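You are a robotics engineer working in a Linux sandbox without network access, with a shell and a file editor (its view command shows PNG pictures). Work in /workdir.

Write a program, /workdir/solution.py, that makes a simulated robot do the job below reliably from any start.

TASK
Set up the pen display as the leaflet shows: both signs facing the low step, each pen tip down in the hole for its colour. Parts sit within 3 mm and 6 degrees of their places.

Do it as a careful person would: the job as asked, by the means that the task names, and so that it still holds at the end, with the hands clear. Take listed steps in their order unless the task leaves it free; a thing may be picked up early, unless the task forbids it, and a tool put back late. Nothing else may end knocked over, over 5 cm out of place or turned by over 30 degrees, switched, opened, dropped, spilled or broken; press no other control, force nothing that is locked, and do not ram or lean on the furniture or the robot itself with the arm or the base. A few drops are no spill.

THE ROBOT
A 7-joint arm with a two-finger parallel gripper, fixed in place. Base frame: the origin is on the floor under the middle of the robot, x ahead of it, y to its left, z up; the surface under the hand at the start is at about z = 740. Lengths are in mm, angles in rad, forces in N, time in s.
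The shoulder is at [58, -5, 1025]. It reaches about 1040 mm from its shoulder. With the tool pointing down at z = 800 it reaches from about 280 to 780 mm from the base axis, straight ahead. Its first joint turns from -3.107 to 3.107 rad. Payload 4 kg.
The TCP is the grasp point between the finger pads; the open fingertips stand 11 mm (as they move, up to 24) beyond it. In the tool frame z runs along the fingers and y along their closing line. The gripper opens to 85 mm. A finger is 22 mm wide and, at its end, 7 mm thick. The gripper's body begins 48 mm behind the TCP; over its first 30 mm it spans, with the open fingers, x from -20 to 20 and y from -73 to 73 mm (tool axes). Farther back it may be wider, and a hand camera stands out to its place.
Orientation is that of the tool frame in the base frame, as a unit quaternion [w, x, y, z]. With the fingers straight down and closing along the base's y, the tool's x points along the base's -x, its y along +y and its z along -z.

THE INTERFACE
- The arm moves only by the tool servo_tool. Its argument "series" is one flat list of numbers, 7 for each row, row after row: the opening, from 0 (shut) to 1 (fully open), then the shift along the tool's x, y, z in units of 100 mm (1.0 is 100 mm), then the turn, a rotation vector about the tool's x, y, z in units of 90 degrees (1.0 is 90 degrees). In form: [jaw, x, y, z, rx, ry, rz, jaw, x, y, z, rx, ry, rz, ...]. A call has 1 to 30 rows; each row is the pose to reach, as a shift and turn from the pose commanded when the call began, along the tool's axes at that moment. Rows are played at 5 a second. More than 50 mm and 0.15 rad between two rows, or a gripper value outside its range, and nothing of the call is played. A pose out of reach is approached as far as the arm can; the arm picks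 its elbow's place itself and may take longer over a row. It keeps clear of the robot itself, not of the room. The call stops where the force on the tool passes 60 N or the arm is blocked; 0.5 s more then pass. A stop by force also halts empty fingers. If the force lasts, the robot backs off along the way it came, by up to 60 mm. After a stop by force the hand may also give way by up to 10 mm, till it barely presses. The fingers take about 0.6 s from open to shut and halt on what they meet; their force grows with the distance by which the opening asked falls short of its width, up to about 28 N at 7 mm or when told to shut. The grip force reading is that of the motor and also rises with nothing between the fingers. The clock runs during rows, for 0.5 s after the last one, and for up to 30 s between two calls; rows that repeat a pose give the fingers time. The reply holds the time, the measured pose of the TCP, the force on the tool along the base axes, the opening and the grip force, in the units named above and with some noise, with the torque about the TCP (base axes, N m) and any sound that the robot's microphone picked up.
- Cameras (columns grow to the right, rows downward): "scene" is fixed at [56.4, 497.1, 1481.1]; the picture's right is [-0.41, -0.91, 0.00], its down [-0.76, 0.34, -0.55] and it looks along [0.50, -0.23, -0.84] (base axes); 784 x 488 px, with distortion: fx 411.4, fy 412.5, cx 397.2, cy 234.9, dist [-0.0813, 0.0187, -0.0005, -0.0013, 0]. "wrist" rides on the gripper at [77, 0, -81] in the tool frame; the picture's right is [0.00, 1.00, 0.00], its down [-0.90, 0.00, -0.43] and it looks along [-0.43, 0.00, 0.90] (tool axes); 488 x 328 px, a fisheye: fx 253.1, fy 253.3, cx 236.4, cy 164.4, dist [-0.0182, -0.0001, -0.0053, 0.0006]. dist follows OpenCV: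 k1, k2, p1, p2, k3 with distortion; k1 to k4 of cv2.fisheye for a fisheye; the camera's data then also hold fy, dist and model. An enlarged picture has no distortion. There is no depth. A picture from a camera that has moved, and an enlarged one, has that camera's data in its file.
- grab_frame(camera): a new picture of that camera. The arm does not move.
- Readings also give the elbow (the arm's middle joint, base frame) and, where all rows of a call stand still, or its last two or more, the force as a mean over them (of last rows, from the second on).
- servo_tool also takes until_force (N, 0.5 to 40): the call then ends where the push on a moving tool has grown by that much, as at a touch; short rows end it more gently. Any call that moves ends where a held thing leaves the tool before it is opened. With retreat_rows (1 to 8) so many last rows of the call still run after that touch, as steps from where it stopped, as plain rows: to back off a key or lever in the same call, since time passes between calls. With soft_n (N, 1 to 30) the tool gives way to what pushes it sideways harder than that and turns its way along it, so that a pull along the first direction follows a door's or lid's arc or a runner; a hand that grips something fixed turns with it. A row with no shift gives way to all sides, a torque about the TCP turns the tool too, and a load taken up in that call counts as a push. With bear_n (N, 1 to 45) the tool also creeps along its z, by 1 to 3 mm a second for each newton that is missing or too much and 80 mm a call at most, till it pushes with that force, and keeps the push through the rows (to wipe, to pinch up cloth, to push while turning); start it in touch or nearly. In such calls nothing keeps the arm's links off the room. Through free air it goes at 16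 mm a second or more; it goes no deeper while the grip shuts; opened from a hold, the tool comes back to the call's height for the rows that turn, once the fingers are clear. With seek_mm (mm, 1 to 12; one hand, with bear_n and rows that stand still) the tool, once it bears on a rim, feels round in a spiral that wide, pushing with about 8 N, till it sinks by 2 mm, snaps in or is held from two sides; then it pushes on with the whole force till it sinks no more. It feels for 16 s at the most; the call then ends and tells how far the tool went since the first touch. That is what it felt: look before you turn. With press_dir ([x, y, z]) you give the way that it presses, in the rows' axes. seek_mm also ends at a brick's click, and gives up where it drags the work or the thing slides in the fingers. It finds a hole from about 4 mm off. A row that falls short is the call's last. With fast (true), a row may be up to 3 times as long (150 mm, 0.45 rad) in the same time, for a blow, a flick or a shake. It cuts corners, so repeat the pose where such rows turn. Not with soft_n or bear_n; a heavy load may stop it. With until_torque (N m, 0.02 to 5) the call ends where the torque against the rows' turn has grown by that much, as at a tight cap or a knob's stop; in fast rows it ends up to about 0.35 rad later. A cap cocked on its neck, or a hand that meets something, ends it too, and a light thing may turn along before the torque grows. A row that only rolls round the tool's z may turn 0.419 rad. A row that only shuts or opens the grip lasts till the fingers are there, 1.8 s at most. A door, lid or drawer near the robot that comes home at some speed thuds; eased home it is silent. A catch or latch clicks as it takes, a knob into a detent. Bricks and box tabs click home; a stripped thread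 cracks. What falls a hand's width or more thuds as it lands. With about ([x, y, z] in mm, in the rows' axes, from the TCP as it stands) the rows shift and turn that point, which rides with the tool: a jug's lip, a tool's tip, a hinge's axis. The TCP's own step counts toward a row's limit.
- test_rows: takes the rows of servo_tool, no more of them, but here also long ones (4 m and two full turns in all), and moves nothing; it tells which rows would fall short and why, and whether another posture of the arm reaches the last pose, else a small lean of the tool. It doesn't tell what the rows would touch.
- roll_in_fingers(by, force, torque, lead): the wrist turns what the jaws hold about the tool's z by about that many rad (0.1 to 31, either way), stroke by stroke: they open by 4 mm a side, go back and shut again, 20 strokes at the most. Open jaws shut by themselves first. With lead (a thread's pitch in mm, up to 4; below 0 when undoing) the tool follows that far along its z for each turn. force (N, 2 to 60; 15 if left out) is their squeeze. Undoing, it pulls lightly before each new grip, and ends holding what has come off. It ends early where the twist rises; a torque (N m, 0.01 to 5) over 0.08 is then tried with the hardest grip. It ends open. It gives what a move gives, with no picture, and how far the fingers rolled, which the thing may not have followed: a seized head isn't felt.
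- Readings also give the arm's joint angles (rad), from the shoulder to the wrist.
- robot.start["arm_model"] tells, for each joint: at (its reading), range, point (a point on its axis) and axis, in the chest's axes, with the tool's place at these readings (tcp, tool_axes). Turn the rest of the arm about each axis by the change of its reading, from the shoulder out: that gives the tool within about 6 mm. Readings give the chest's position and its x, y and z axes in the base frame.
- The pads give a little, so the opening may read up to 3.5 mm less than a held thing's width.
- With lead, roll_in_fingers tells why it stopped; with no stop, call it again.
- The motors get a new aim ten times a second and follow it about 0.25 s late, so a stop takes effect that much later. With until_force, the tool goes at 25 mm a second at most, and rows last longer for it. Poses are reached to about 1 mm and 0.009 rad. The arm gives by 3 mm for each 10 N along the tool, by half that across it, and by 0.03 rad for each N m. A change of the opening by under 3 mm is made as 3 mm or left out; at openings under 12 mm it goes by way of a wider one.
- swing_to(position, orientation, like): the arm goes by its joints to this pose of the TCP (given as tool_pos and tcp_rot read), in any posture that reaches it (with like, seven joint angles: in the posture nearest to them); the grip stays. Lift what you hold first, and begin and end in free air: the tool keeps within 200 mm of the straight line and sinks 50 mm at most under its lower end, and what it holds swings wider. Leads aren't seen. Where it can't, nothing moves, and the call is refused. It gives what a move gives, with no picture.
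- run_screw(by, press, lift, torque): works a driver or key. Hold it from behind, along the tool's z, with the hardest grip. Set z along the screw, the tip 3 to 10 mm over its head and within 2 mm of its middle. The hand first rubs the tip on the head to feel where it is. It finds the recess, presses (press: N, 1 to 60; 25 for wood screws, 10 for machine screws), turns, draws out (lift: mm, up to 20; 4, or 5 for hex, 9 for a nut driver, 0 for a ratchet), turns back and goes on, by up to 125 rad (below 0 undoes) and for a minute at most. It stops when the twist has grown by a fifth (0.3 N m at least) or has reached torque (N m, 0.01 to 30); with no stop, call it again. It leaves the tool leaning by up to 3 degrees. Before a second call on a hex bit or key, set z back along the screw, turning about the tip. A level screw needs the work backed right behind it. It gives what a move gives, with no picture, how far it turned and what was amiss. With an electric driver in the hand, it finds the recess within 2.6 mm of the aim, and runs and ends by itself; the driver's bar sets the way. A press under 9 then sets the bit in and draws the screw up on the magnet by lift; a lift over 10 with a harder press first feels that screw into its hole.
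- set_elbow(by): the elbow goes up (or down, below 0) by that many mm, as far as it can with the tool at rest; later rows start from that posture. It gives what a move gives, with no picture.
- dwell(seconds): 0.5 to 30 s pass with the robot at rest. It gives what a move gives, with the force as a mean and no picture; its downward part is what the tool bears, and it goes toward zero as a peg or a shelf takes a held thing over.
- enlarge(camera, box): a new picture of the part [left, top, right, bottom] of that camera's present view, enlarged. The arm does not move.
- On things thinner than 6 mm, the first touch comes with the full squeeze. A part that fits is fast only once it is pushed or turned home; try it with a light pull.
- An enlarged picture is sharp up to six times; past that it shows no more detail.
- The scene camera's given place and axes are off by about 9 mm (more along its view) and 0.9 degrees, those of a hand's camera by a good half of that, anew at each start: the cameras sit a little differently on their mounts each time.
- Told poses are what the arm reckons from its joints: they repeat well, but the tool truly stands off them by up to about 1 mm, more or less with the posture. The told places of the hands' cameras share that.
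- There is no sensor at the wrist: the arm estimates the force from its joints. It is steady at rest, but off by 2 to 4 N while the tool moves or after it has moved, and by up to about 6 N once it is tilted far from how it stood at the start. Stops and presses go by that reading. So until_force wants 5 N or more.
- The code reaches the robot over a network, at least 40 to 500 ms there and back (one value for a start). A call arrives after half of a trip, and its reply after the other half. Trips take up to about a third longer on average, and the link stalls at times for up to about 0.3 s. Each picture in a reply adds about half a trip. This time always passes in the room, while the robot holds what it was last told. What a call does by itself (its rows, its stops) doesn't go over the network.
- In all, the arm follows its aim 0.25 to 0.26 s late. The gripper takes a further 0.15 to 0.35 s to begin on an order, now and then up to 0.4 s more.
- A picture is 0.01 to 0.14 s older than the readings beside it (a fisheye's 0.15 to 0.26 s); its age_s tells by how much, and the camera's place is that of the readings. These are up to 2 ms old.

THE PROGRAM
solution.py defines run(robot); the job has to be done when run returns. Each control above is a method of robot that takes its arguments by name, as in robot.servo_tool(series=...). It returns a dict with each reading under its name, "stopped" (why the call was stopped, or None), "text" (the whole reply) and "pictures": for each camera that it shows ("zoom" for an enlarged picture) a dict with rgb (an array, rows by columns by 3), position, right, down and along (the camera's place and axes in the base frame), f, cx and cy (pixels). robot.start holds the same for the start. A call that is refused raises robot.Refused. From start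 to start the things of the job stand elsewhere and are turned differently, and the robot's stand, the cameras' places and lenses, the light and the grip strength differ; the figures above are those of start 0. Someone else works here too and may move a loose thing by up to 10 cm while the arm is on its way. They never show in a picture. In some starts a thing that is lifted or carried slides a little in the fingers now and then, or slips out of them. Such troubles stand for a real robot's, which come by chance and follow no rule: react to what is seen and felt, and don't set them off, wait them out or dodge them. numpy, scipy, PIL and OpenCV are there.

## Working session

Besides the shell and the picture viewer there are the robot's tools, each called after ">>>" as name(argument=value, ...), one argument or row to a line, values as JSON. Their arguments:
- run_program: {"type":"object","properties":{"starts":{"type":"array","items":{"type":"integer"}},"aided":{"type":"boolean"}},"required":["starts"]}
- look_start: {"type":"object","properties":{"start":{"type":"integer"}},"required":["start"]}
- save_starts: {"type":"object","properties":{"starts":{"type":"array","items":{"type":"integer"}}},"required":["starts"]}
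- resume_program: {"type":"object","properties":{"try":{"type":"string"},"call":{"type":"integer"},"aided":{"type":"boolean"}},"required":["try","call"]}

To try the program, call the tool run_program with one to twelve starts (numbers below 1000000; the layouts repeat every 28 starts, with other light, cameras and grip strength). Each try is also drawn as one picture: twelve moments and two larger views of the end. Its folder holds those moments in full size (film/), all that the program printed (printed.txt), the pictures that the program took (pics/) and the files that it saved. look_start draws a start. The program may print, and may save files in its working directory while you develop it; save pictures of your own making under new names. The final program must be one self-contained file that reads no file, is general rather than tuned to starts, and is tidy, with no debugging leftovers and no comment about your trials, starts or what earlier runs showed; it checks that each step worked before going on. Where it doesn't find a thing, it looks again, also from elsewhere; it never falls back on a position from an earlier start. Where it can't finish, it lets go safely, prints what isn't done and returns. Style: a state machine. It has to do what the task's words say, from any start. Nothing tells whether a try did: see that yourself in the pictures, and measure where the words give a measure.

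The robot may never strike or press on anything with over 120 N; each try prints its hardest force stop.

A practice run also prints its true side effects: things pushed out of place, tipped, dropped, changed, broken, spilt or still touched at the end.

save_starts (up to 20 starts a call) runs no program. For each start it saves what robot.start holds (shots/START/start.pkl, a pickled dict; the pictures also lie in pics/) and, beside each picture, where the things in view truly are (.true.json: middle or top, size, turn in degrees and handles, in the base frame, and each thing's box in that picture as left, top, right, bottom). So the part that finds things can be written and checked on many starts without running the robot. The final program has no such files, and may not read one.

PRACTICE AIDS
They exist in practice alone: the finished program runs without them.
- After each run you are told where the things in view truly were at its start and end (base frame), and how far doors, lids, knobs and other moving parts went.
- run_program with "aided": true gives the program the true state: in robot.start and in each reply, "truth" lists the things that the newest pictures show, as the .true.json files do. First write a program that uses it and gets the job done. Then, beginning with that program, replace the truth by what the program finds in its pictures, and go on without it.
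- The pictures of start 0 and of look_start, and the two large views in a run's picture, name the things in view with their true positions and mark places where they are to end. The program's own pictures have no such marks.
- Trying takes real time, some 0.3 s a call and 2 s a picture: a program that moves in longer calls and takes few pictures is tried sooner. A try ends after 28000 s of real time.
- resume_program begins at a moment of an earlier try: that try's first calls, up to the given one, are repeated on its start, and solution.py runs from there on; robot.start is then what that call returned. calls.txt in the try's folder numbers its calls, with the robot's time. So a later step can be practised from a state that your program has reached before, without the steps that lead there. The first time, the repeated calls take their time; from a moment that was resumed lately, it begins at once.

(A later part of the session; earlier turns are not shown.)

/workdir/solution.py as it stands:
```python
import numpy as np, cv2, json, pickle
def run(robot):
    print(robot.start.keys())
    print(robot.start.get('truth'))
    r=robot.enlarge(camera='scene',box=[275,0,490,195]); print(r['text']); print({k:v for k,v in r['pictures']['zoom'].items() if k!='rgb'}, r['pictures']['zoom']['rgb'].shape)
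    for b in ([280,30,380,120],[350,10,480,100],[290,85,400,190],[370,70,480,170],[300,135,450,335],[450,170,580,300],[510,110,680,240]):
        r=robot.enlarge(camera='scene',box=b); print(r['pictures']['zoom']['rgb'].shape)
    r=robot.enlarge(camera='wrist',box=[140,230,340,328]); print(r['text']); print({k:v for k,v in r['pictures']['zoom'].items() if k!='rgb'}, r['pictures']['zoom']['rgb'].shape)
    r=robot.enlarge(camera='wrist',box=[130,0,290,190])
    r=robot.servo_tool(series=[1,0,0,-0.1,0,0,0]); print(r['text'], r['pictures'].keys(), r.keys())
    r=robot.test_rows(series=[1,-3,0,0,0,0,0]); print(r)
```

```bash
cd /workdir; ls runs/005_start0/pics; cat > dev/cat.py <<'E'
import sys, cv2, numpy as np
# usage: cat.py out ncols scale files...
out=sys.argv[1]; nc=int(sys.argv[2]); sc=float(sys.argv[3]); fs=sys.argv[4:]
ims=[cv2.imread(f) for f in fs]
ims=[cv2.resize(i,None,fx=sc,fy=sc,interpolation=cv2.INTER_CUBIC if sc>1 else cv2.INTER_AREA) for i in ims]
H=max(i.shape[0] for i in ims); W=max(i.shape[1] for i in ims)
nr=(len(ims)+nc-1)//nc
M=np.zeros((H*nr,W*nc,3),np.uint8)
for k,(i,f) in enumerate(zip(ims,fs)):
    r,c=divmod(k,nc); M[r*H:r*H+i.shape[0],c*W:c*W+i.shape[1]]=i
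    cv2.putText(M,f.split('/')[-1][:-4],(c*W+4,r*H+14),0,0.45,(0,0,255),1)
cv2.imwrite(out,M)
E
P=runs/005_start0/pics; python3 dev/cat.py dev/a.png 2 1 $P/00[2-5]_zoom.png; python3 dev/cat.py dev/b.png 2 1 $P/00[6-9]_zoom.png $P/010_zoom.png
```

```text
000_scene.json
000_scene.png
000_wrist.json
000_wrist.png
001_zoom.json
001_zoom.png
002_zoom.json
002_zoom.png
003_zoom.json
003_zoom.png
004_zoom.json
004_zoom.png
005_zoom.json
005_zoom.png
006_zoom.json
006_zoom.png
007_zoom.json
007_zoom.png
008_zoom.json
008_zoom.png
009_zoom.json
009_zoom.png
010_zoom.json
010_zoom.png
```

View /workdir/dev/a.png

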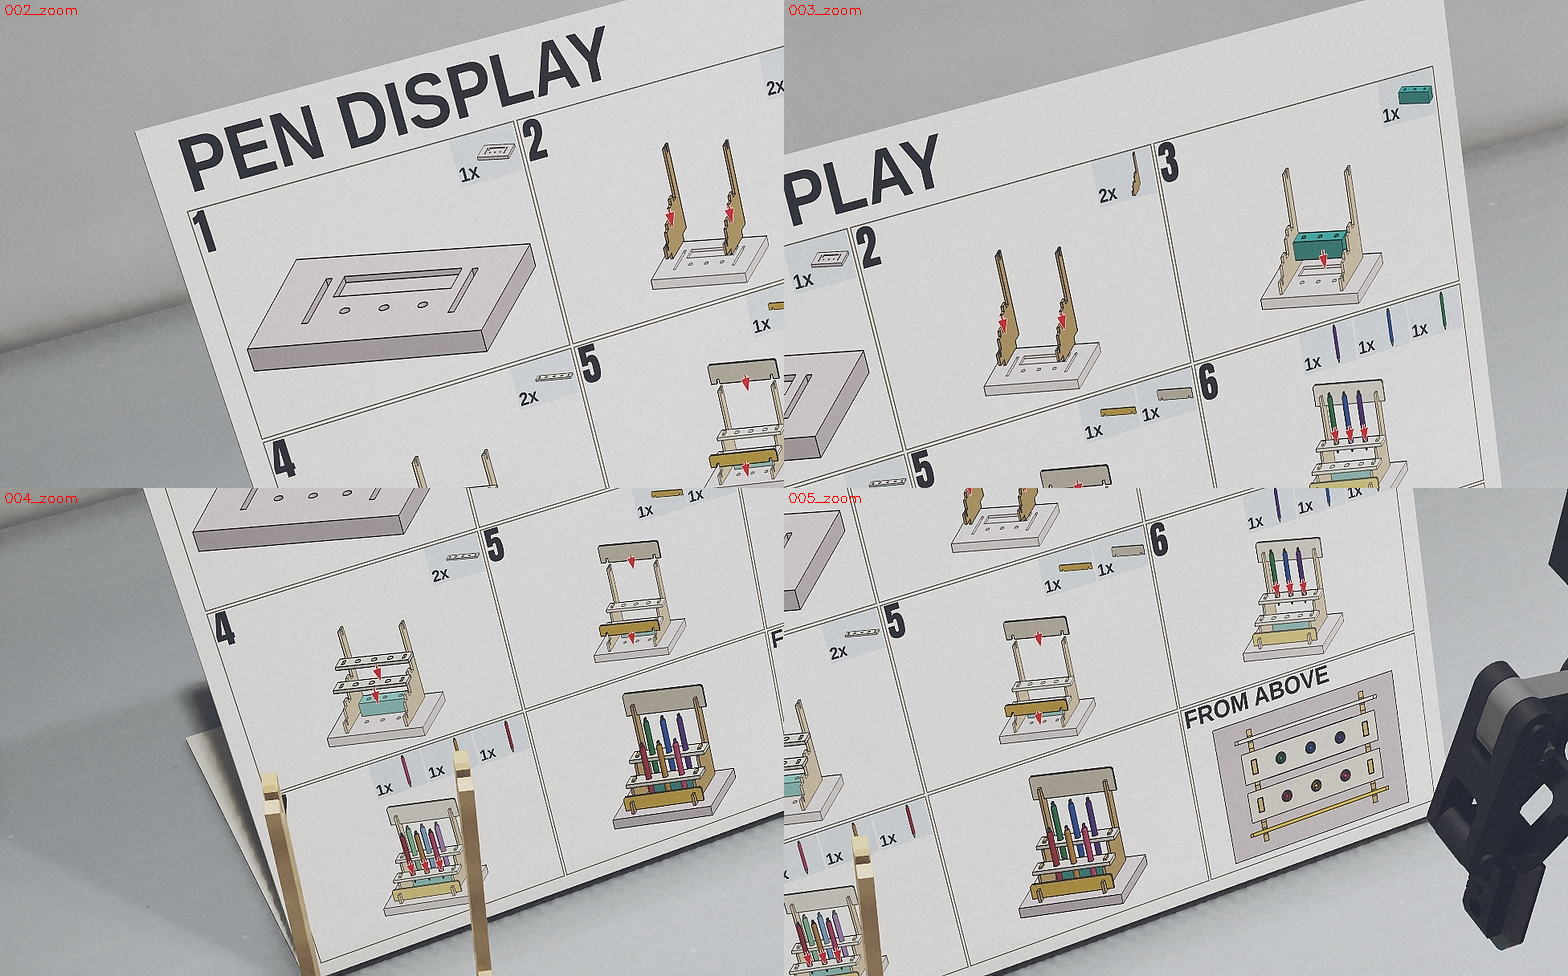

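View /workdir/dev/b.png

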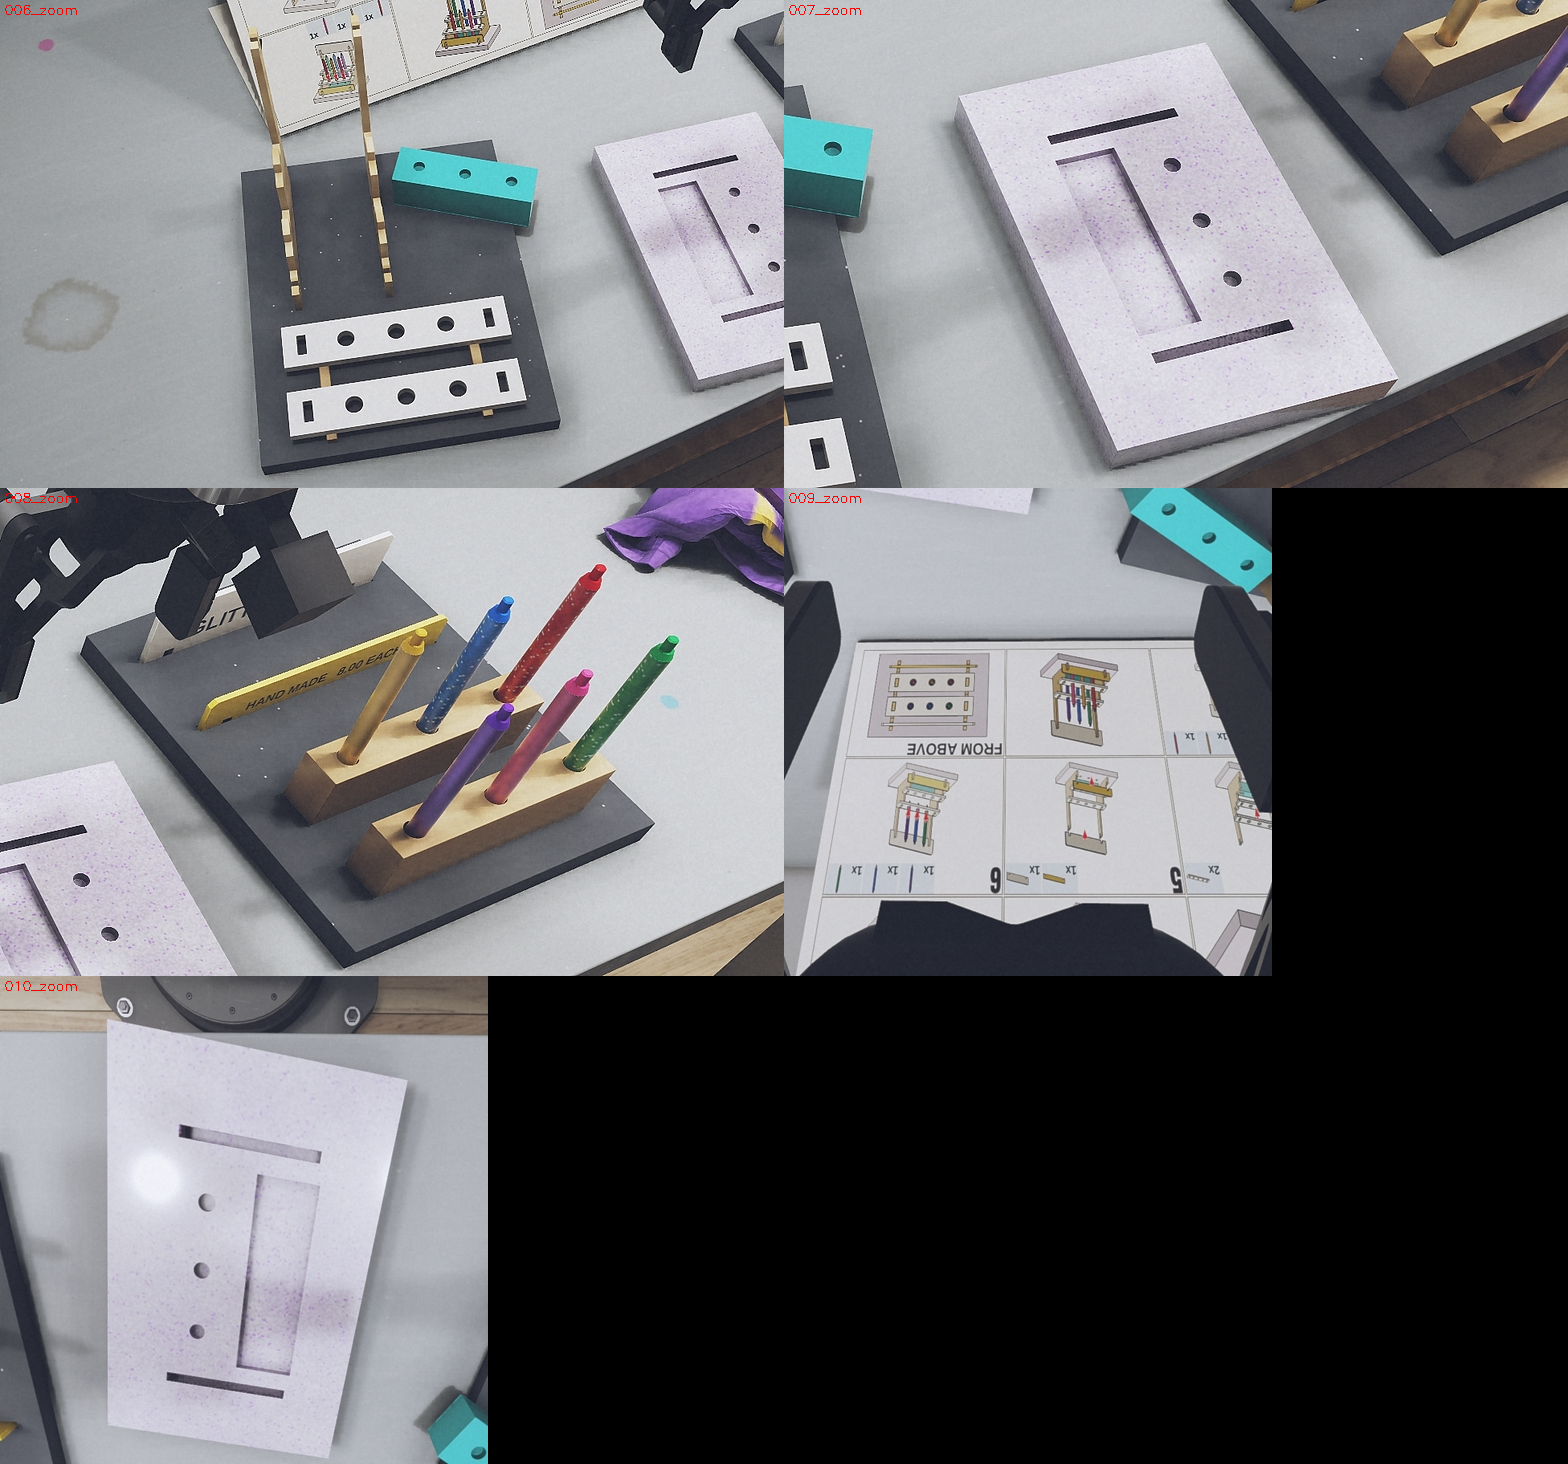

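View /workdir/runs/005_start0/film.png

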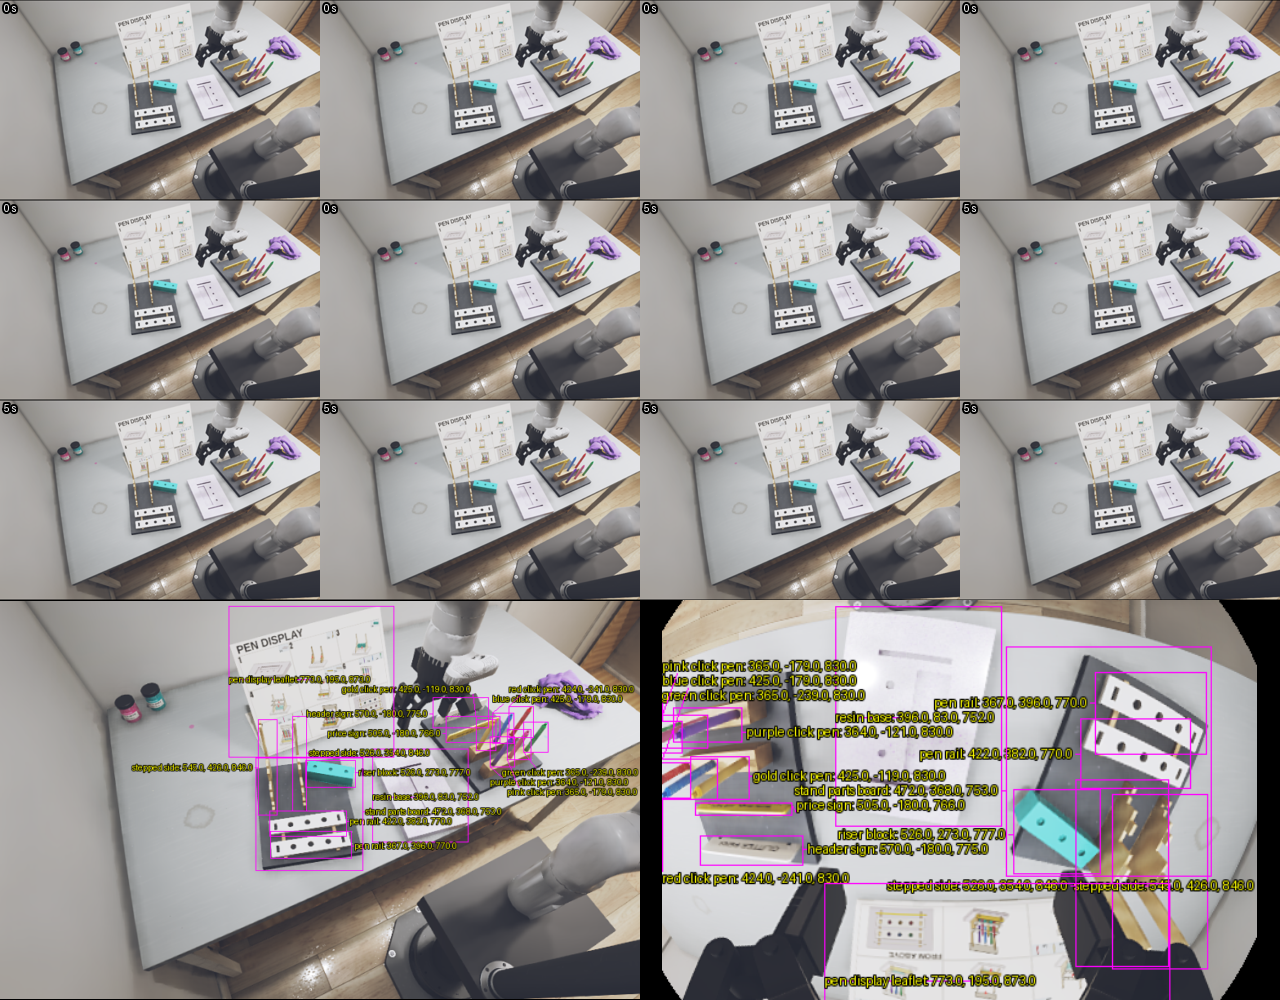

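```bash
cd /workdir; cat > dev/lib0.py <<'E'
import numpy as np, cv2, json, pickle
from scipy.spatial.transform import Rotation as Rot
def quat2R(q): return Rot.from_quat([q[1],q[2],q[3],q[0]]).as_matrix()
def Rz(a): return Rot.from_rotvec([0,0,a]).as_matrix()
def rv(v): return Rot.from_rotvec(v).as_matrix()
def down(yaw):
    "tool x (camera side) points along yaw"
    c,s=np.cos(yaw),np.sin(yaw)
    return np.array([[c,s,0],[s,-c,0],[0,0,-1.]])
class Arm:
    def __init__(s,robot):
        s.r=robot; s.jaw=1.0; s.take(robot.start); s.cp=s.p.copy(); s.cR=s.R.copy(); s.truth=robot.start.get('truth')
    def take(s,r):
        s.last=r
        s.p=np.array(r['tool_pos']); s.R=quat2R(r['tcp_rot']); s.q=np.array(r['joint angles']); s.f=np.array(r['force']); s.w=r['grip_width']
    def rows(s,poses,**kw):
        ser=[]
        for j,p,R in poses:
            ser+=[float(j)]+list(s.cR.T@(p-s.cp)/100)+list(Rot.from_matrix(s.cR.T@R).as_rotvec()/(np.pi/2))
        r=s.r.servo_tool(series=[float(v) for v in ser],**kw); s.take(r); s.jaw=poses[-1][0]
        if r['stopped']:
            print('STOP',r['stopped']); s.cp=s.p.copy(); s.cR=s.R.copy()
        else: s.cp=poses[-1][1].copy(); s.cR=poses[-1][2].copy()
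        return r
    def go(s,p,R=None,jaw=None,step=30,astep=0.14,**kw):
        p=np.array(p,float); R=s.cR if R is None else R; jaw=s.jaw if jaw is None else jaw
        w=Rot.from_matrix(R@s.cR.T).as_rotvec()
        if abs(w[2])>1 and abs(w[2])>0.9*np.linalg.norm(w):
            a=s.last.get("joints allow a turn about the tool's z of")
            if a and not (min(a)<-w[2]<max(a)): w=w-2*np.pi*w/np.linalg.norm(w)
        n=int(max(1,np.ceil(np.linalg.norm(p-s.cp)/step),np.ceil(np.linalg.norm(w)/astep)))
        P=[(jaw,s.cp+(p-s.cp)*k/n,rv(w*k/n)@s.cR) for k in range(1,n+1)]
        for i in range(0,n,20):
            r=s.rows(P[i:i+20],**kw)
            if r['stopped']: break
        e=Rot.from_matrix(s.R@R.T).as_rotvec()
        print('go',p.round(1),'err',(s.p-p).round(1),e.round(4),'f',s.f,'w',s.w,'q',s.q,'t',r['t'])
        return r
    def grip(s,j):
        r=s.rows([(j,s.cp,s.cR)]*3); print('grip',s.w,r['gripper_force'],s.f); return r
def campix(c,P):
    d=np.array(P)-c['position']; x,y,z=d@c['right'],d@c['down'],d@c['along']
    if c.get('model')=='fisheye':
        r=np.hypot(x,y); t=np.arctan2(r,z); k=c['dist']; td=t*(1+k[0]*t**2+k[1]*t**4+k[2]*t**6+k[3]*t**8)
        return np.array([c['cx']+c['f']*td*x/r,c['cy']+c['fy']*td*y/r])
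    x,y=x/z,y/z; k=c.get('dist',[0,0]); r2=x*x+y*y; g=1+k[0]*r2+k[1]*r2*r2
    return np.array([c['cx']+c['f']*x*g,c['cy']+c['f']*y*g])
E
cat dev/lib0.py > solution.py; cat >> solution.py <<'E'
def run(robot):
    A=Arm(robot); T=A.truth; sc=robot.start['pictures']['scene']
    def g(n): return [t for t in T if t['name']==n]
    def zoomS(P,h):
        u=campix(sc,P); robot.enlarge(camera='scene',box=[float(u[0]-h*1.6),float(u[1]-h),float(u[0]+h*1.6),float(u[1]+h)])
    s=g('stepped side')[1]; c=np.array(s['centre']); a=np.radians(s['yaw']); ey=np.array([-np.sin(a),np.cos(a),0])
    top=c+ey*55; top[2]=925
    yaw=np.arctan2(-ey[1],-ey[0])
    A.go([top[0],top[1],1020],down(yaw),jaw=0.45)
    robot.grab_frame(camera='wrist')
    A.go(top,until_force=10)
    robot.grab_frame(camera='wrist')
    A.grip(0)
    A.go(top+[0,0,30],step=10)
    robot.grab_frame(camera='wrist')
    robot.enlarge(camera='wrist',box=[170,60,310,200])
    A.go(top+[0,0,120])
    al=sc['along']
    P=sc['position']+al*330+np.array([0,0,0]); print(P)
    h=al.copy(); h[2]=0; h/=np.linalg.norm(h)
    yaw2=np.arctan2(h[1],h[0])+np.pi/2
    P=np.array([350,330,1200.])
    A.go(P,down(yaw2))
    robot.grab_frame(camera='scene')
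    R=rv(sc['right']*-0.9)@down(yaw2)
    A.go(P,R)
    r=robot.grab_frame(camera='scene'); print(r.get('truth'))
    m=P+R[:,2]*80+R[:,0]*50
    zoomS(m,135); zoomS(P+R[:,2]*130+R[:,0]*55,75); zoomS(P+R[:,2]*10,45)
    A.go(P,down(yaw2))
    A.go(top+[0,0,120],down(yaw))
    A.go(top+[0,0,25])
    robot.grab_frame(camera='wrist')
    A.go(top,step=3,until_force=10)
    A.grip(0.45)
    A.go(top+[0,0,100])
E
```

```text
(no output)
```

>>> run_program(
  starts=[0],
  aided=true,
)

```text
start 0: the program ran to its end; ended at 36 s after 23 calls; force stops 0; side effects: none; picture: runs/006_start0/film.png
truly, at the start (base frame, mm): resin base middle [396.0, 83.0, 752.0], turned -9.0 degrees; stepped side middle [545.0, 426.0, 846.0], turned -105.0 degrees; stepped side middle [526.0, 354.0, 846.0], turned -105.0 degrees; riser block middle [526.0, 273.0, 777.0], turned 54.0 degrees; pen rail middle [367.0, 396.0, 770.0], turned -105.0 degrees; pen rail middle [422.0, 382.0, 770.0], turned -105.0 degrees; header sign middle [570.0, -180.0, 775.0], turned -90.0 degrees; price sign middle [505.0, -180.0, 766.0], turned -90.0 degrees; green click pen middle [365.0, -239.0, 830.0], turned -90.0 degrees; blue click pen middle [425.0, -179.0, 830.0], turned -90.0 degrees; purple click pen middle [364.0, -121.0, 830.0], turned -90.0 degrees; red click pen middle [424.0, -241.0, 830.0], turned -90.0 degrees; gold click pen middle [425.0, -119.0, 830.0], turned -90.0 degrees; pink click pen middle [365.0, -179.0, 830.0], turned -90.0 degrees; stand parts board middle [472.0, 368.0, 753.0], turned -105.0 degrees; pen display leaflet middle [773.0, 195.0, 873.0], turned -89.0 degrees
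truly, at the end (base frame, mm): resin base middle [396.0, 83.0, 752.0], turned -9.0 degrees; stepped side middle [545.0, 426.0, 846.0], turned -105.0 degrees; stepped side middle [525.0, 354.0, 846.0], turned -105.0 degrees; riser block middle [526.0, 273.0, 777.0], turned 54.0 degrees; pen rail middle [367.0, 396.0, 770.0], turned -105.0 degrees; pen rail middle [422.0, 382.0, 770.0], turned -105.0 degrees; header sign middle [570.0, -180.0, 775.0], turned -90.0 degrees; price sign middle [505.0, -180.0, 766.0], turned -90.0 degrees; green click pen middle [365.0, -239.0, 830.0], turned -90.0 degrees; blue click pen middle [425.0, -179.0, 830.0], turned -90.0 degrees; purple click pen middle [364.0, -121.0, 830.0], turned -90.0 degrees; red click pen middle [424.0, -241.0, 830.0], turned -90.0 degrees; gold click pen middle [425.0, -119.0, 830.0], turned -90.0 degrees; pink click pen middle [365.0, -179.0, 830.0], turned -90.0 degrees; stand parts board middle [472.0, 368.0, 753.0], turned -105.0 degrees; pen display leaflet middle [773.0, 195.0, 873.0], turned -89.0 degrees
3.0, 777.0], 'size': [120.0, 36.0, 38.0], 'yaw': 54.0, 'tilt': 0, 'foot_top_z': [758.0, 796.0]}, {'name': 'pen rail', 'centre': [367.0, 396.0, 770.0], 'size': [180.0, 36.0, 8.0], 'yaw': -105.0, 'tilt': 0, 'foot_top_z': [766.0, 774.0]}, {'name': 'pen rail', 'centre': [422.0, 382.0, 770.0], 'size': [180.0, 36.0, 8.0], 'yaw': -105.0, 'tilt': 0, 'foot_top_z': [766.0, 774.0]}, {'name': 'header sign', 'centre': [570.0, -180.0, 775.0], 'size': [190.0, 4.0, 50.0], 'yaw': -90.0, 'tilt': 0, 'foot_top_z': [750.0, 800.0]}, {'name': 'price sign', 'centre': [505.0, -180.0, 766.0], 'size': [190.0, 4.0, 32.0], 'yaw': -90.0, 'tilt': 0, 'foot_top_z': [750.0, 782.0]}, {'name': 'green click pen', 'centre': [365.0,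 -239.0, 830.0], 'size': [11.0, 11.0, 145.0], 'yaw': -90.0, 'tilt': 1, 'foot_top_z': [758.0, 903.0]}, {'name': 'blue click pen', 'centre': [425.0, -179.0, 830.0], 'size': [11.0, 11.0, 145.0], 'yaw': -90.0, 'tilt': 1, 'foot_top_z': [758.0, 903.0]}, {'name': 'purple click pen', 'centre': [364.0, -121.0, 830.0], 'size': [11.0, 11.0, 145.0], 'yaw': -90.0, 'tilt': 1, 'foot_top_z': [758.0, 903.0]}, {'name': 'red click pen', 'centre': [424.0, -241.0, 830.0], 'size': [11.0, 11.0, 145.0], 'yaw': -90.0, 'tilt': 1, 'foot_top_z': [758.0, 903.0]}, {'name': 'gold click pen', 'centre': [425.0, -119.0, 830.0], 'size': [11.0, 11.0, 145.0], 'yaw': -90.0, 'tilt': 1, 'foot_top_z': [758.0, 903.0]}, {'name': 'pink click pen', 'centre': [365.0, -179.0, 830.0], 'size': [11.0, 11.0, 145.0], 'yaw': -90.0, 'tilt': 1, 'foot_top_z': [758.0, 903.0]}]
go [ 350.  330. 1200.] err [ 0.4 -0.4  1.1] [-0.0011  0.0017  0.0002] f [-0.7 -0.2 -0.2] w 5.9 q [ 0.583  0.37  -0.471  0.939  0.171  1.868  0.169] t 24.4
go [ 579.1  339.8 1045. ] err [-0.1 -0.1  0.6] [ 0.0003  0.002  -0.003 ] f [-1.7  0.   0.7] w 5.9 q [ 0.405  0.894 -0.686  0.581  0.525  1.765  2.108] t 27.8
go [579.1 339.8 950. ] err [ 0.6 -0.2  0.5] [-0.    -0.    -0.003] f [-0.7 -1.2  0.9] w 5.9 q [ 0.323  0.923 -0.712  0.881  0.55   1.489  2.021] t 29.3
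STOP stopped in row 9: the force on the tool changed by as much as was asked; the commanded pose now lies on the row's line, as far along as the tool got
go [579.1 339.8 925. ] err [ 4.5 -1.7 10.8] [-0.001  -0.0079 -0.007 ] f [ 1.3 -1.3  0. ] w 5.9 q [ 0.318  0.932 -0.703  0.911  0.557  1.447  2.014] t 32.2
grip 38.1 0.1 [ 0.2 -1.3 -0.3]
go [ 579.1  339.8 1025. ] err [-0.6 -0.1  0.9] [ 0.002  -0.0003  0.    ] f [-2.1  0.  -1. ] w 38.1 q [ 0.375  0.885 -0.703  0.682  0.532  1.684  2.075] t 35.9
```

```bash
cd /workdir; grep -v "^\[{" runs/006_start0/printed.txt; P=runs/006_start0/pics; ls $P | grep png; python3 dev/cat.py dev/a.png 3 1 $(ls $P/*.png | tail -n +3)
```

```text
go [ 579.1  339.8 1020. ] err [-0.  -0.5  0.9] [ 0.0017 -0.0022  0.0012] f [ 0.2 -1.   0.6] w 38.3 q [ 0.386  0.88  -0.644  0.691  0.485  1.669  2.101] t 3.2
go [579.1 339.8 925. ] err [ 0.9 -0.1  1.2] [ 0.0017 -0.0022  0.0012] f [ 0.3 -1.3  1.5] w 38.3 q [ 0.339  0.922 -0.632  0.935  0.497  1.408  2.042] t 8.9
grip 5.9 27.4 [ 0.4 -1.4  1.5]
go [579.1 339.8 955. ] err [ 0.4 -0.1  0.6] [ 0.0017 -0.0022  0.0012] f [ 0.2 -0.9  0.4] w 5.9 q [ 0.347  0.901 -0.635  0.876  0.487  1.482  2.058] t 12.6
go [ 579.1  339.8 1045. ] err [ 0.1 -0.4  0. ] [-0.0003 -0.002   0.0012] f [-0.9 -1.4 -0.1] w 5.9 q [ 0.415  0.881 -0.627  0.592  0.478  1.749  2.129] t 14.7
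[ 221.499  422.388 1205.286]
go [ 350.  330. 1200.] err [ 0.1 -0.2  0.4] [0.0023 0.0039 0.0002] f [0.  0.3 0.8] w 5.9 q [ 0.63   0.36  -0.379  0.944  0.131  1.861  0.197] t 18.1
go [ 350.  330. 1200.] err [0.5 0.  0.2] [0.0053 0.0029 0.0019] f [-0.5 -0.1  0.7] w 5.9 q [ 0.178  0.695 -0.616  0.843 -0.497  2.047  0.241] t 20.6
go [ 350.  330. 1200.] err [ 0.4 -0.4  1.1] [-0.0011  0.0017  0.0002] f [-0.7 -0.2 -0.2] w 5.9 q [ 0.583  0.37  -0.471  0.939  0.171  1.868  0.169] t 24.4
go [ 579.1  339.8 1045. ] err [-0.1 -0.1  0.6] [ 0.0003  0.002  -0.003 ] f [-1.7  0.   0.7] w 5.9 q [ 0.405  0.894 -0.686  0.581  0.525  1.765  2.108] t 27.8
go [579.1 339.8 950. ] err [ 0.6 -0.2  0.5] [-0.    -0.    -0.003] f [-0.7 -1.2  0.9] w 5.9 q [ 0.323  0.923 -0.712  0.881  0.55   1.489  2.021] t 29.3
STOP stopped in row 9: the force on the tool changed by as much as was asked; the commanded pose now lies on the row's line, as far along as the tool got
go [579.1 339.8 925. ] err [ 4.5 -1.7 10.8] [-0.001  -0.0079 -0.007 ] f [ 1.3 -1.3  0. ] w 5.9 q [ 0.318  0.932 -0.703  0.911  0.557  1.447  2.014] t 32.2
grip 38.1 0.1 [ 0.2 -1.3 -0.3]
go [ 579.1  339.8 1025. ] err [-0.6 -0.1  0.9] [ 0.002  -0.0003  0.    ] f [-2.1  0.  -1. ] w 38.1 q [ 0.375  0.885 -0.703  0.682  0.532  1.684  2.075] t 35.9
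000_scene.png
000_wrist.png
002_wrist.png
005_wrist.png
008_wrist.png
009_zoom.png
013_scene.png
015_scene.png
016_zoom.png
017_zoom.png
018_zoom.png
023_wrist.png
```

View /workdir/dev/a.png

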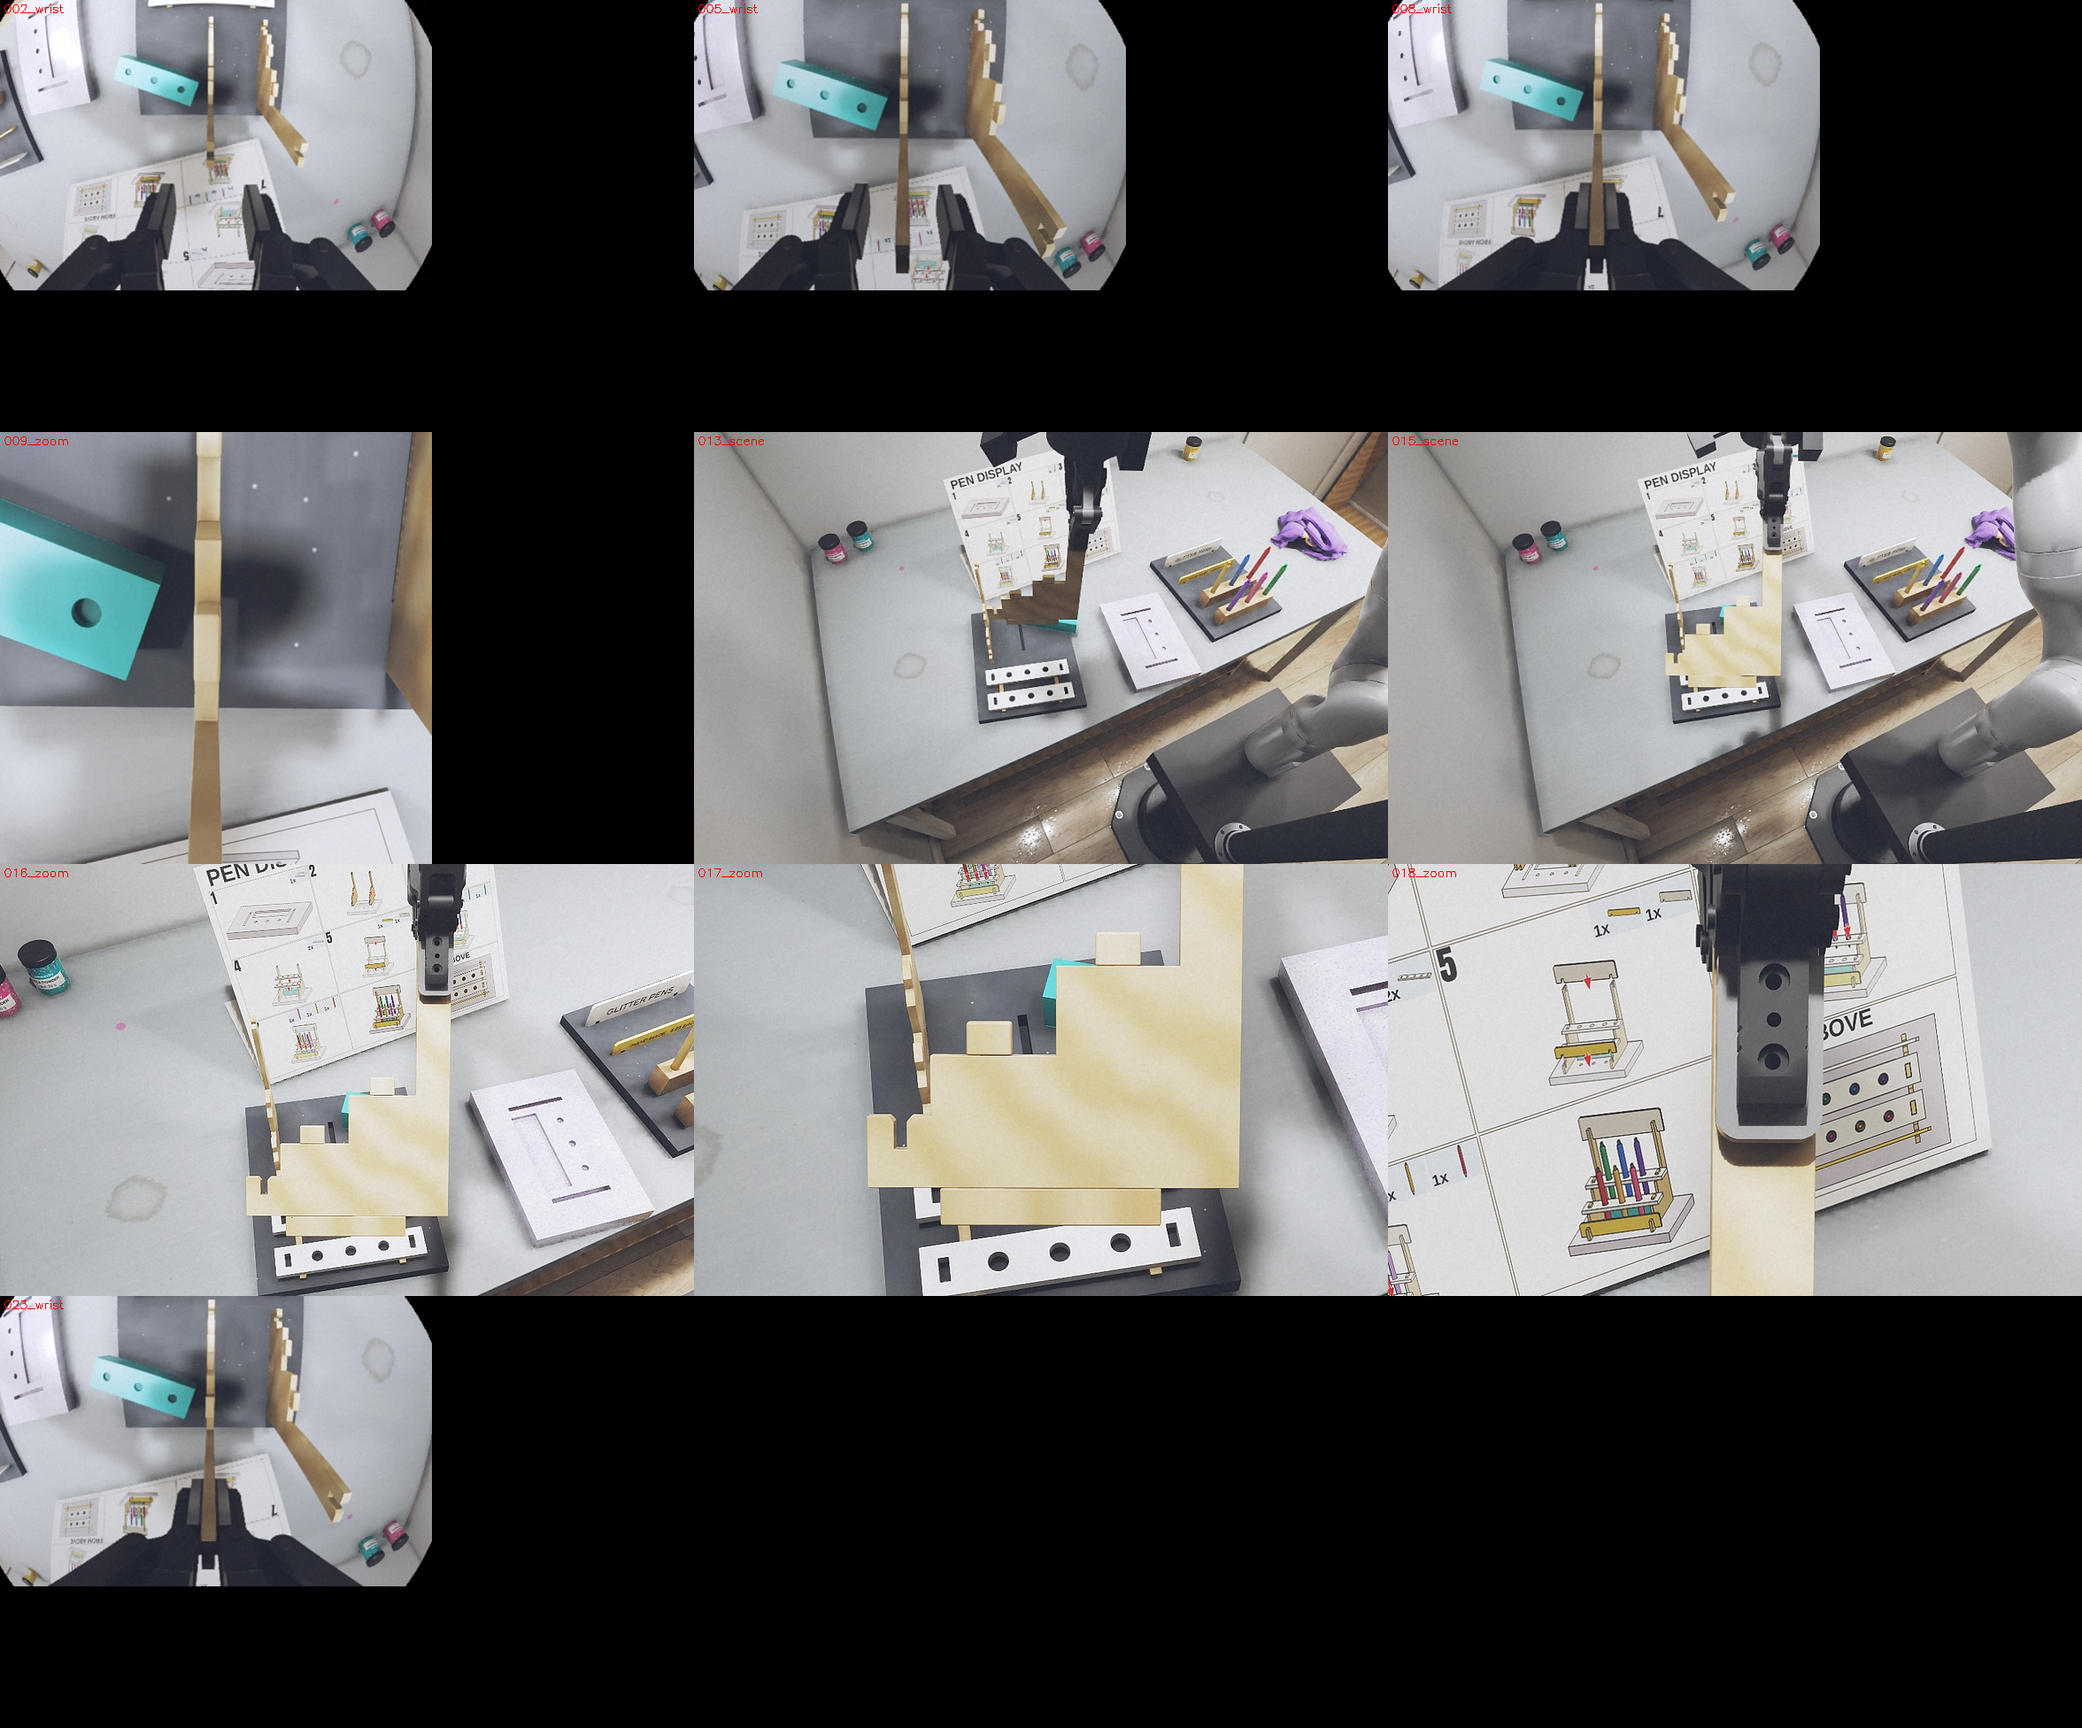

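```bash
cd /workdir; cat > dev/rect.py <<'E'
import numpy as np, cv2, json, sys
sys.path.insert(0,'/workdir/dev')
def load(f):
    c=json.load(open(f[:-4]+'.json'))
    for k in ('position','right','down','along'): c[k]=np.array(c[k],float)
    c['rgb']=cv2.imread(f)[:,:,::-1].copy(); return c
def proj(c,P):
    d=P-c['position']; x,y,z=d@c['right'],d@c['down'],d@c['along']
    if c.get('model')=='fisheye':
        r=np.hypot(x,y)+1e-9; t=np.arctan2(r,z); k=c['dist']; td=t*(1+k[0]*t**2+k[1]*t**4+k[2]*t**6+k[3]*t**8)
        return np.stack([c['cx']+c['f']*td*x/r,c['cy']+c['fy']*td*y/r],-1)
    x,y=x/z,y/z; k=c.get('dist',[0,0]); r2=x*x+y*y; g=1+k[0]*r2+k[1]*r2*r2
    return np.stack([c['cx']+c['f']*x*g,c['cy']+c.get('fy',c['f'])*y*g],-1)
def grid(im,x0,y1,s,step=10):
    im=im.copy(); H,W=im.shape[:2]; o=im.copy()
    for x in range(int(np.ceil(x0/step))*step,int(x0+W/s)+1,step):
        u=int(round((x-x0)*s)); cv2.line(o,(u,0),(u,H),(255,0,0),1); cv2.putText(im,str(x),(u+2,12),0,0.4,(255,0,0),1)
    for y in range(int(np.floor(y1/step))*step,int(y1-H/s),-step):
        v=int(round((y1-y)*s)); cv2.line(o,(0,v),(W,v),(255,0,0),1); cv2.putText(im,str(y),(2,v-2),0,0.4,(255,0,0),1)
    return cv2.addWeighted(im,0.7,o,0.3,0)
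def homog(f,px,mm,box,s):
    im=cv2.imread(f)[:,:,::-1]; x0,y0,x1,y1=box
    d=np.array([[(x-x0)*s,(y1-y)*s] for x,y in mm],np.float32)
    Hm=cv2.getPerspectiveTransform(np.array(px,np.float32),d)
    return cv2.warpPerspective(im,Hm,(int((x1-x0)*s),int((y1-y0)*s)),flags=cv2.INTER_CUBIC)
def plane(c,o,ex,ey,box,s):
    x0,y0,x1,y1=box
    X,Y=np.meshgrid(x0+np.arange(int((x1-x0)*s))/s,y1-np.arange(int((y1-y0)*s))/s)
    u=proj(c,np.array(o)+X[...,None]*ex+Y[...,None]*ey).astype(np.float32)
    return cv2.remap(c['rgb'],u[...,0],u[...,1],cv2.INTER_CUBIC)
E
cat > dev/t.py <<'E'
from rect import *
from lib0 import *
c=load('/workdir/runs/006_start0/pics/017_zoom.png')
al=c['along']; h=al.copy(); h[2]=0; h/=np.linalg.norm(h); yaw2=np.arctan2(h[1],h[0])+np.pi/2
R=rv(np.array([0.0053,0.0029,0.0019]))@rv(c['right']*-0.9)@down(yaw2); P=np.array([350.5,330,1200.2])
n=R[:,1]*np.sign(R[:,1]@(c['position']-P))
o=P+n*3+R[:,2]*167+R[:,0]*55
im=plane(c,o,-R[:,0],-R[:,2],(-80,-25,80,105),9)
cv2.imwrite('/workdir/dev/a.png',grid(im,-80,105,9)[:,:,::-1])
E
cd dev; python3 t.py
```

```text
(no output)
```

View /workdir/dev/a.png

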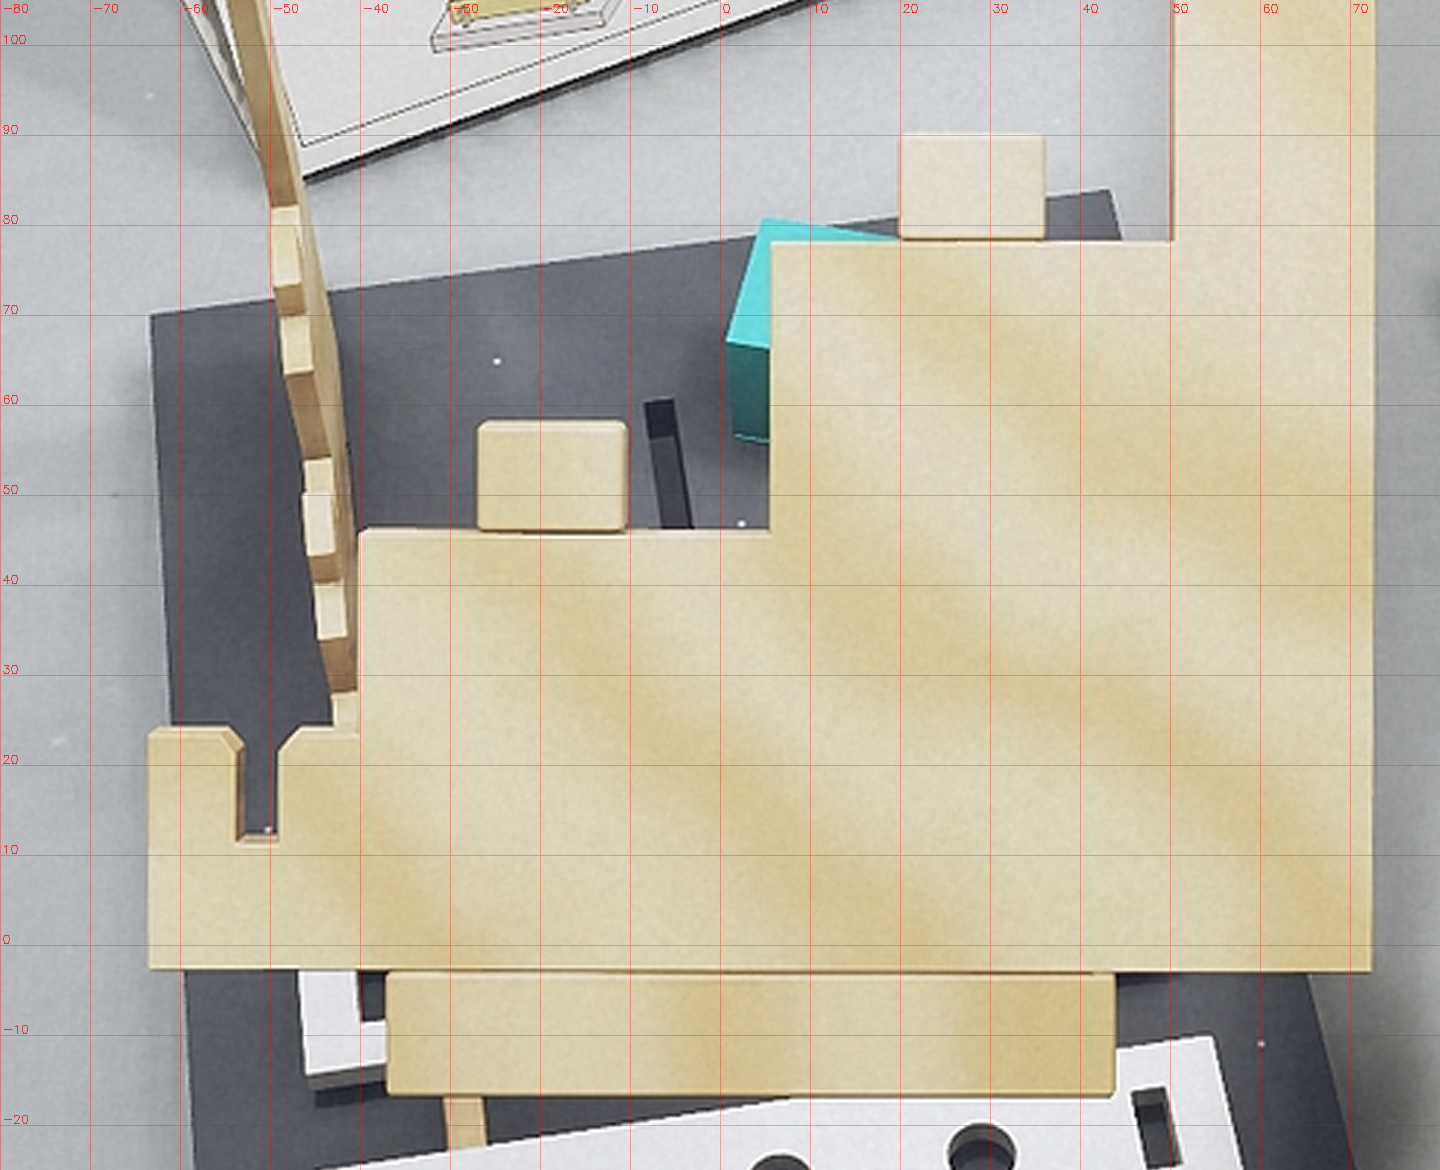

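```bash
cd /workdir; cat dev/lib0.py > solution.py; cat >> solution.py <<'E'
def run(robot):
    A=Arm(robot); T=A.truth; sc=robot.start['pictures']['scene']
    def g(n): return [t for t in T if t['name']==n]
    def zoomS(P,h):
        u=campix(sc,P); robot.enlarge(camera='scene',box=[float(u[0]-h*1.6),float(u[1]-h),float(u[0]+h*1.6),float(u[1]+h)])
    def wcam():
        R=A.R; c=dict(robot.start['pictures']['wrist']); c['position']=A.p+R@[77,0,-81]; c['right']=R[:,1]; c['down']=R@[-0.9024,0,-0.4308]; c['along']=R@[-0.4308,0,0.9024]; return c
    def zoomW(P,h):
        u=campix(wcam(),P); robot.enlarge(camera='wrist',box=[float(u[0]-h),float(u[1]-h),float(u[0]+h),float(u[1]+h)])
    b=g('resin base')[0]; c=np.array(b['centre']); c[2]=764; a=np.radians(b['yaw']); ex=np.array([np.cos(a),np.sin(a),0]); ey=np.array([-ex[1],ex[0],0])
    R=down(a+np.pi)
    A.go(c+ex*60+[0,0,200],R)
    robot.grab_frame(camera='wrist')
    zoomW(c,125)
    for k in (-75,0,75): zoomW(c+ex*k,50)
    r=g('pen rail')[0]; c=np.array(r['centre']); c[2]=774; a=np.radians(r['yaw']); ex=np.array([np.cos(a),np.sin(a),0]); ey=np.array([-ex[1],ex[0],0])
    A.go(c+ey*60+[0,0,230],down(a-np.pi/2))
    zoomW(c+ey*25,90); zoomW(c+ex*60,41)
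    r=g('riser block')[0]; c=np.array(r['centre']); c[2]=796
    A.go(c+[60,0,230],down(np.pi)); zoomW(c,60)
    al=sc['along']; h=al.copy(); h[2]=0; h/=np.linalg.norm(h); yaw2=np.arctan2(h[1],h[0])+np.pi/2
    P=np.array([350,330,1200.]); Rs=rv(sc['right']*-0.9)@down(yaw2)
    for n,z in (('header sign',792),('price sign',776),('purple click pen',880)):
        s=g(n)[0]; c=np.array(s['centre']); c[2]=z
        R=down(np.pi/2)
        A.go([c[0],c[1],1020],R,jaw=0.35)
        robot.grab_frame(camera='wrist')
        A.go(c+[0,0,15]); A.go(c,until_force=10); A.grip(0)
        robot.grab_frame(camera='wrist')
        A.go(c+[0,0,60],step=10)
        robot.grab_frame(camera='wrist')
        A.go([c[0],c[1],1100])
        A.go(P,down(yaw2)); A.go(P,Rs)
        if 'pen' in n: zoomS(P+Rs[:,2]*50,100); zoomS(P+Rs[:,2]*110,41)
        else: zoomS(P+Rs[:,2]*10,90); zoomS(P+Rs[:,2]*20+Rs[:,0]*75,41)
        if 'price' in n:
            P2=P+Rs[:,2]*80
            A.go(P2); zoomS(P2-Rs[:,2]*90,150); 
            A.go(P2,rv(Rs[:,2]*np.pi/2)@Rs);  zoomS(P2-Rs[:,2]*90,150)
            A.go(P2,rv(Rs[:,2]*np.pi*0.99)@Rs);  zoomS(P2-Rs[:,2]*50,150)
            A.go(P2,rv(Rs[:,2]*np.pi/2)@Rs); A.go(P,Rs)
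        A.go(P,down(yaw2)); A.go([c[0],c[1],1100],R); A.go(c+[0,0,60]); A.go(c,until_force=8); A.grip(0.35); A.go([c[0],c[1],1020])
E
```

```text
(no output)
```

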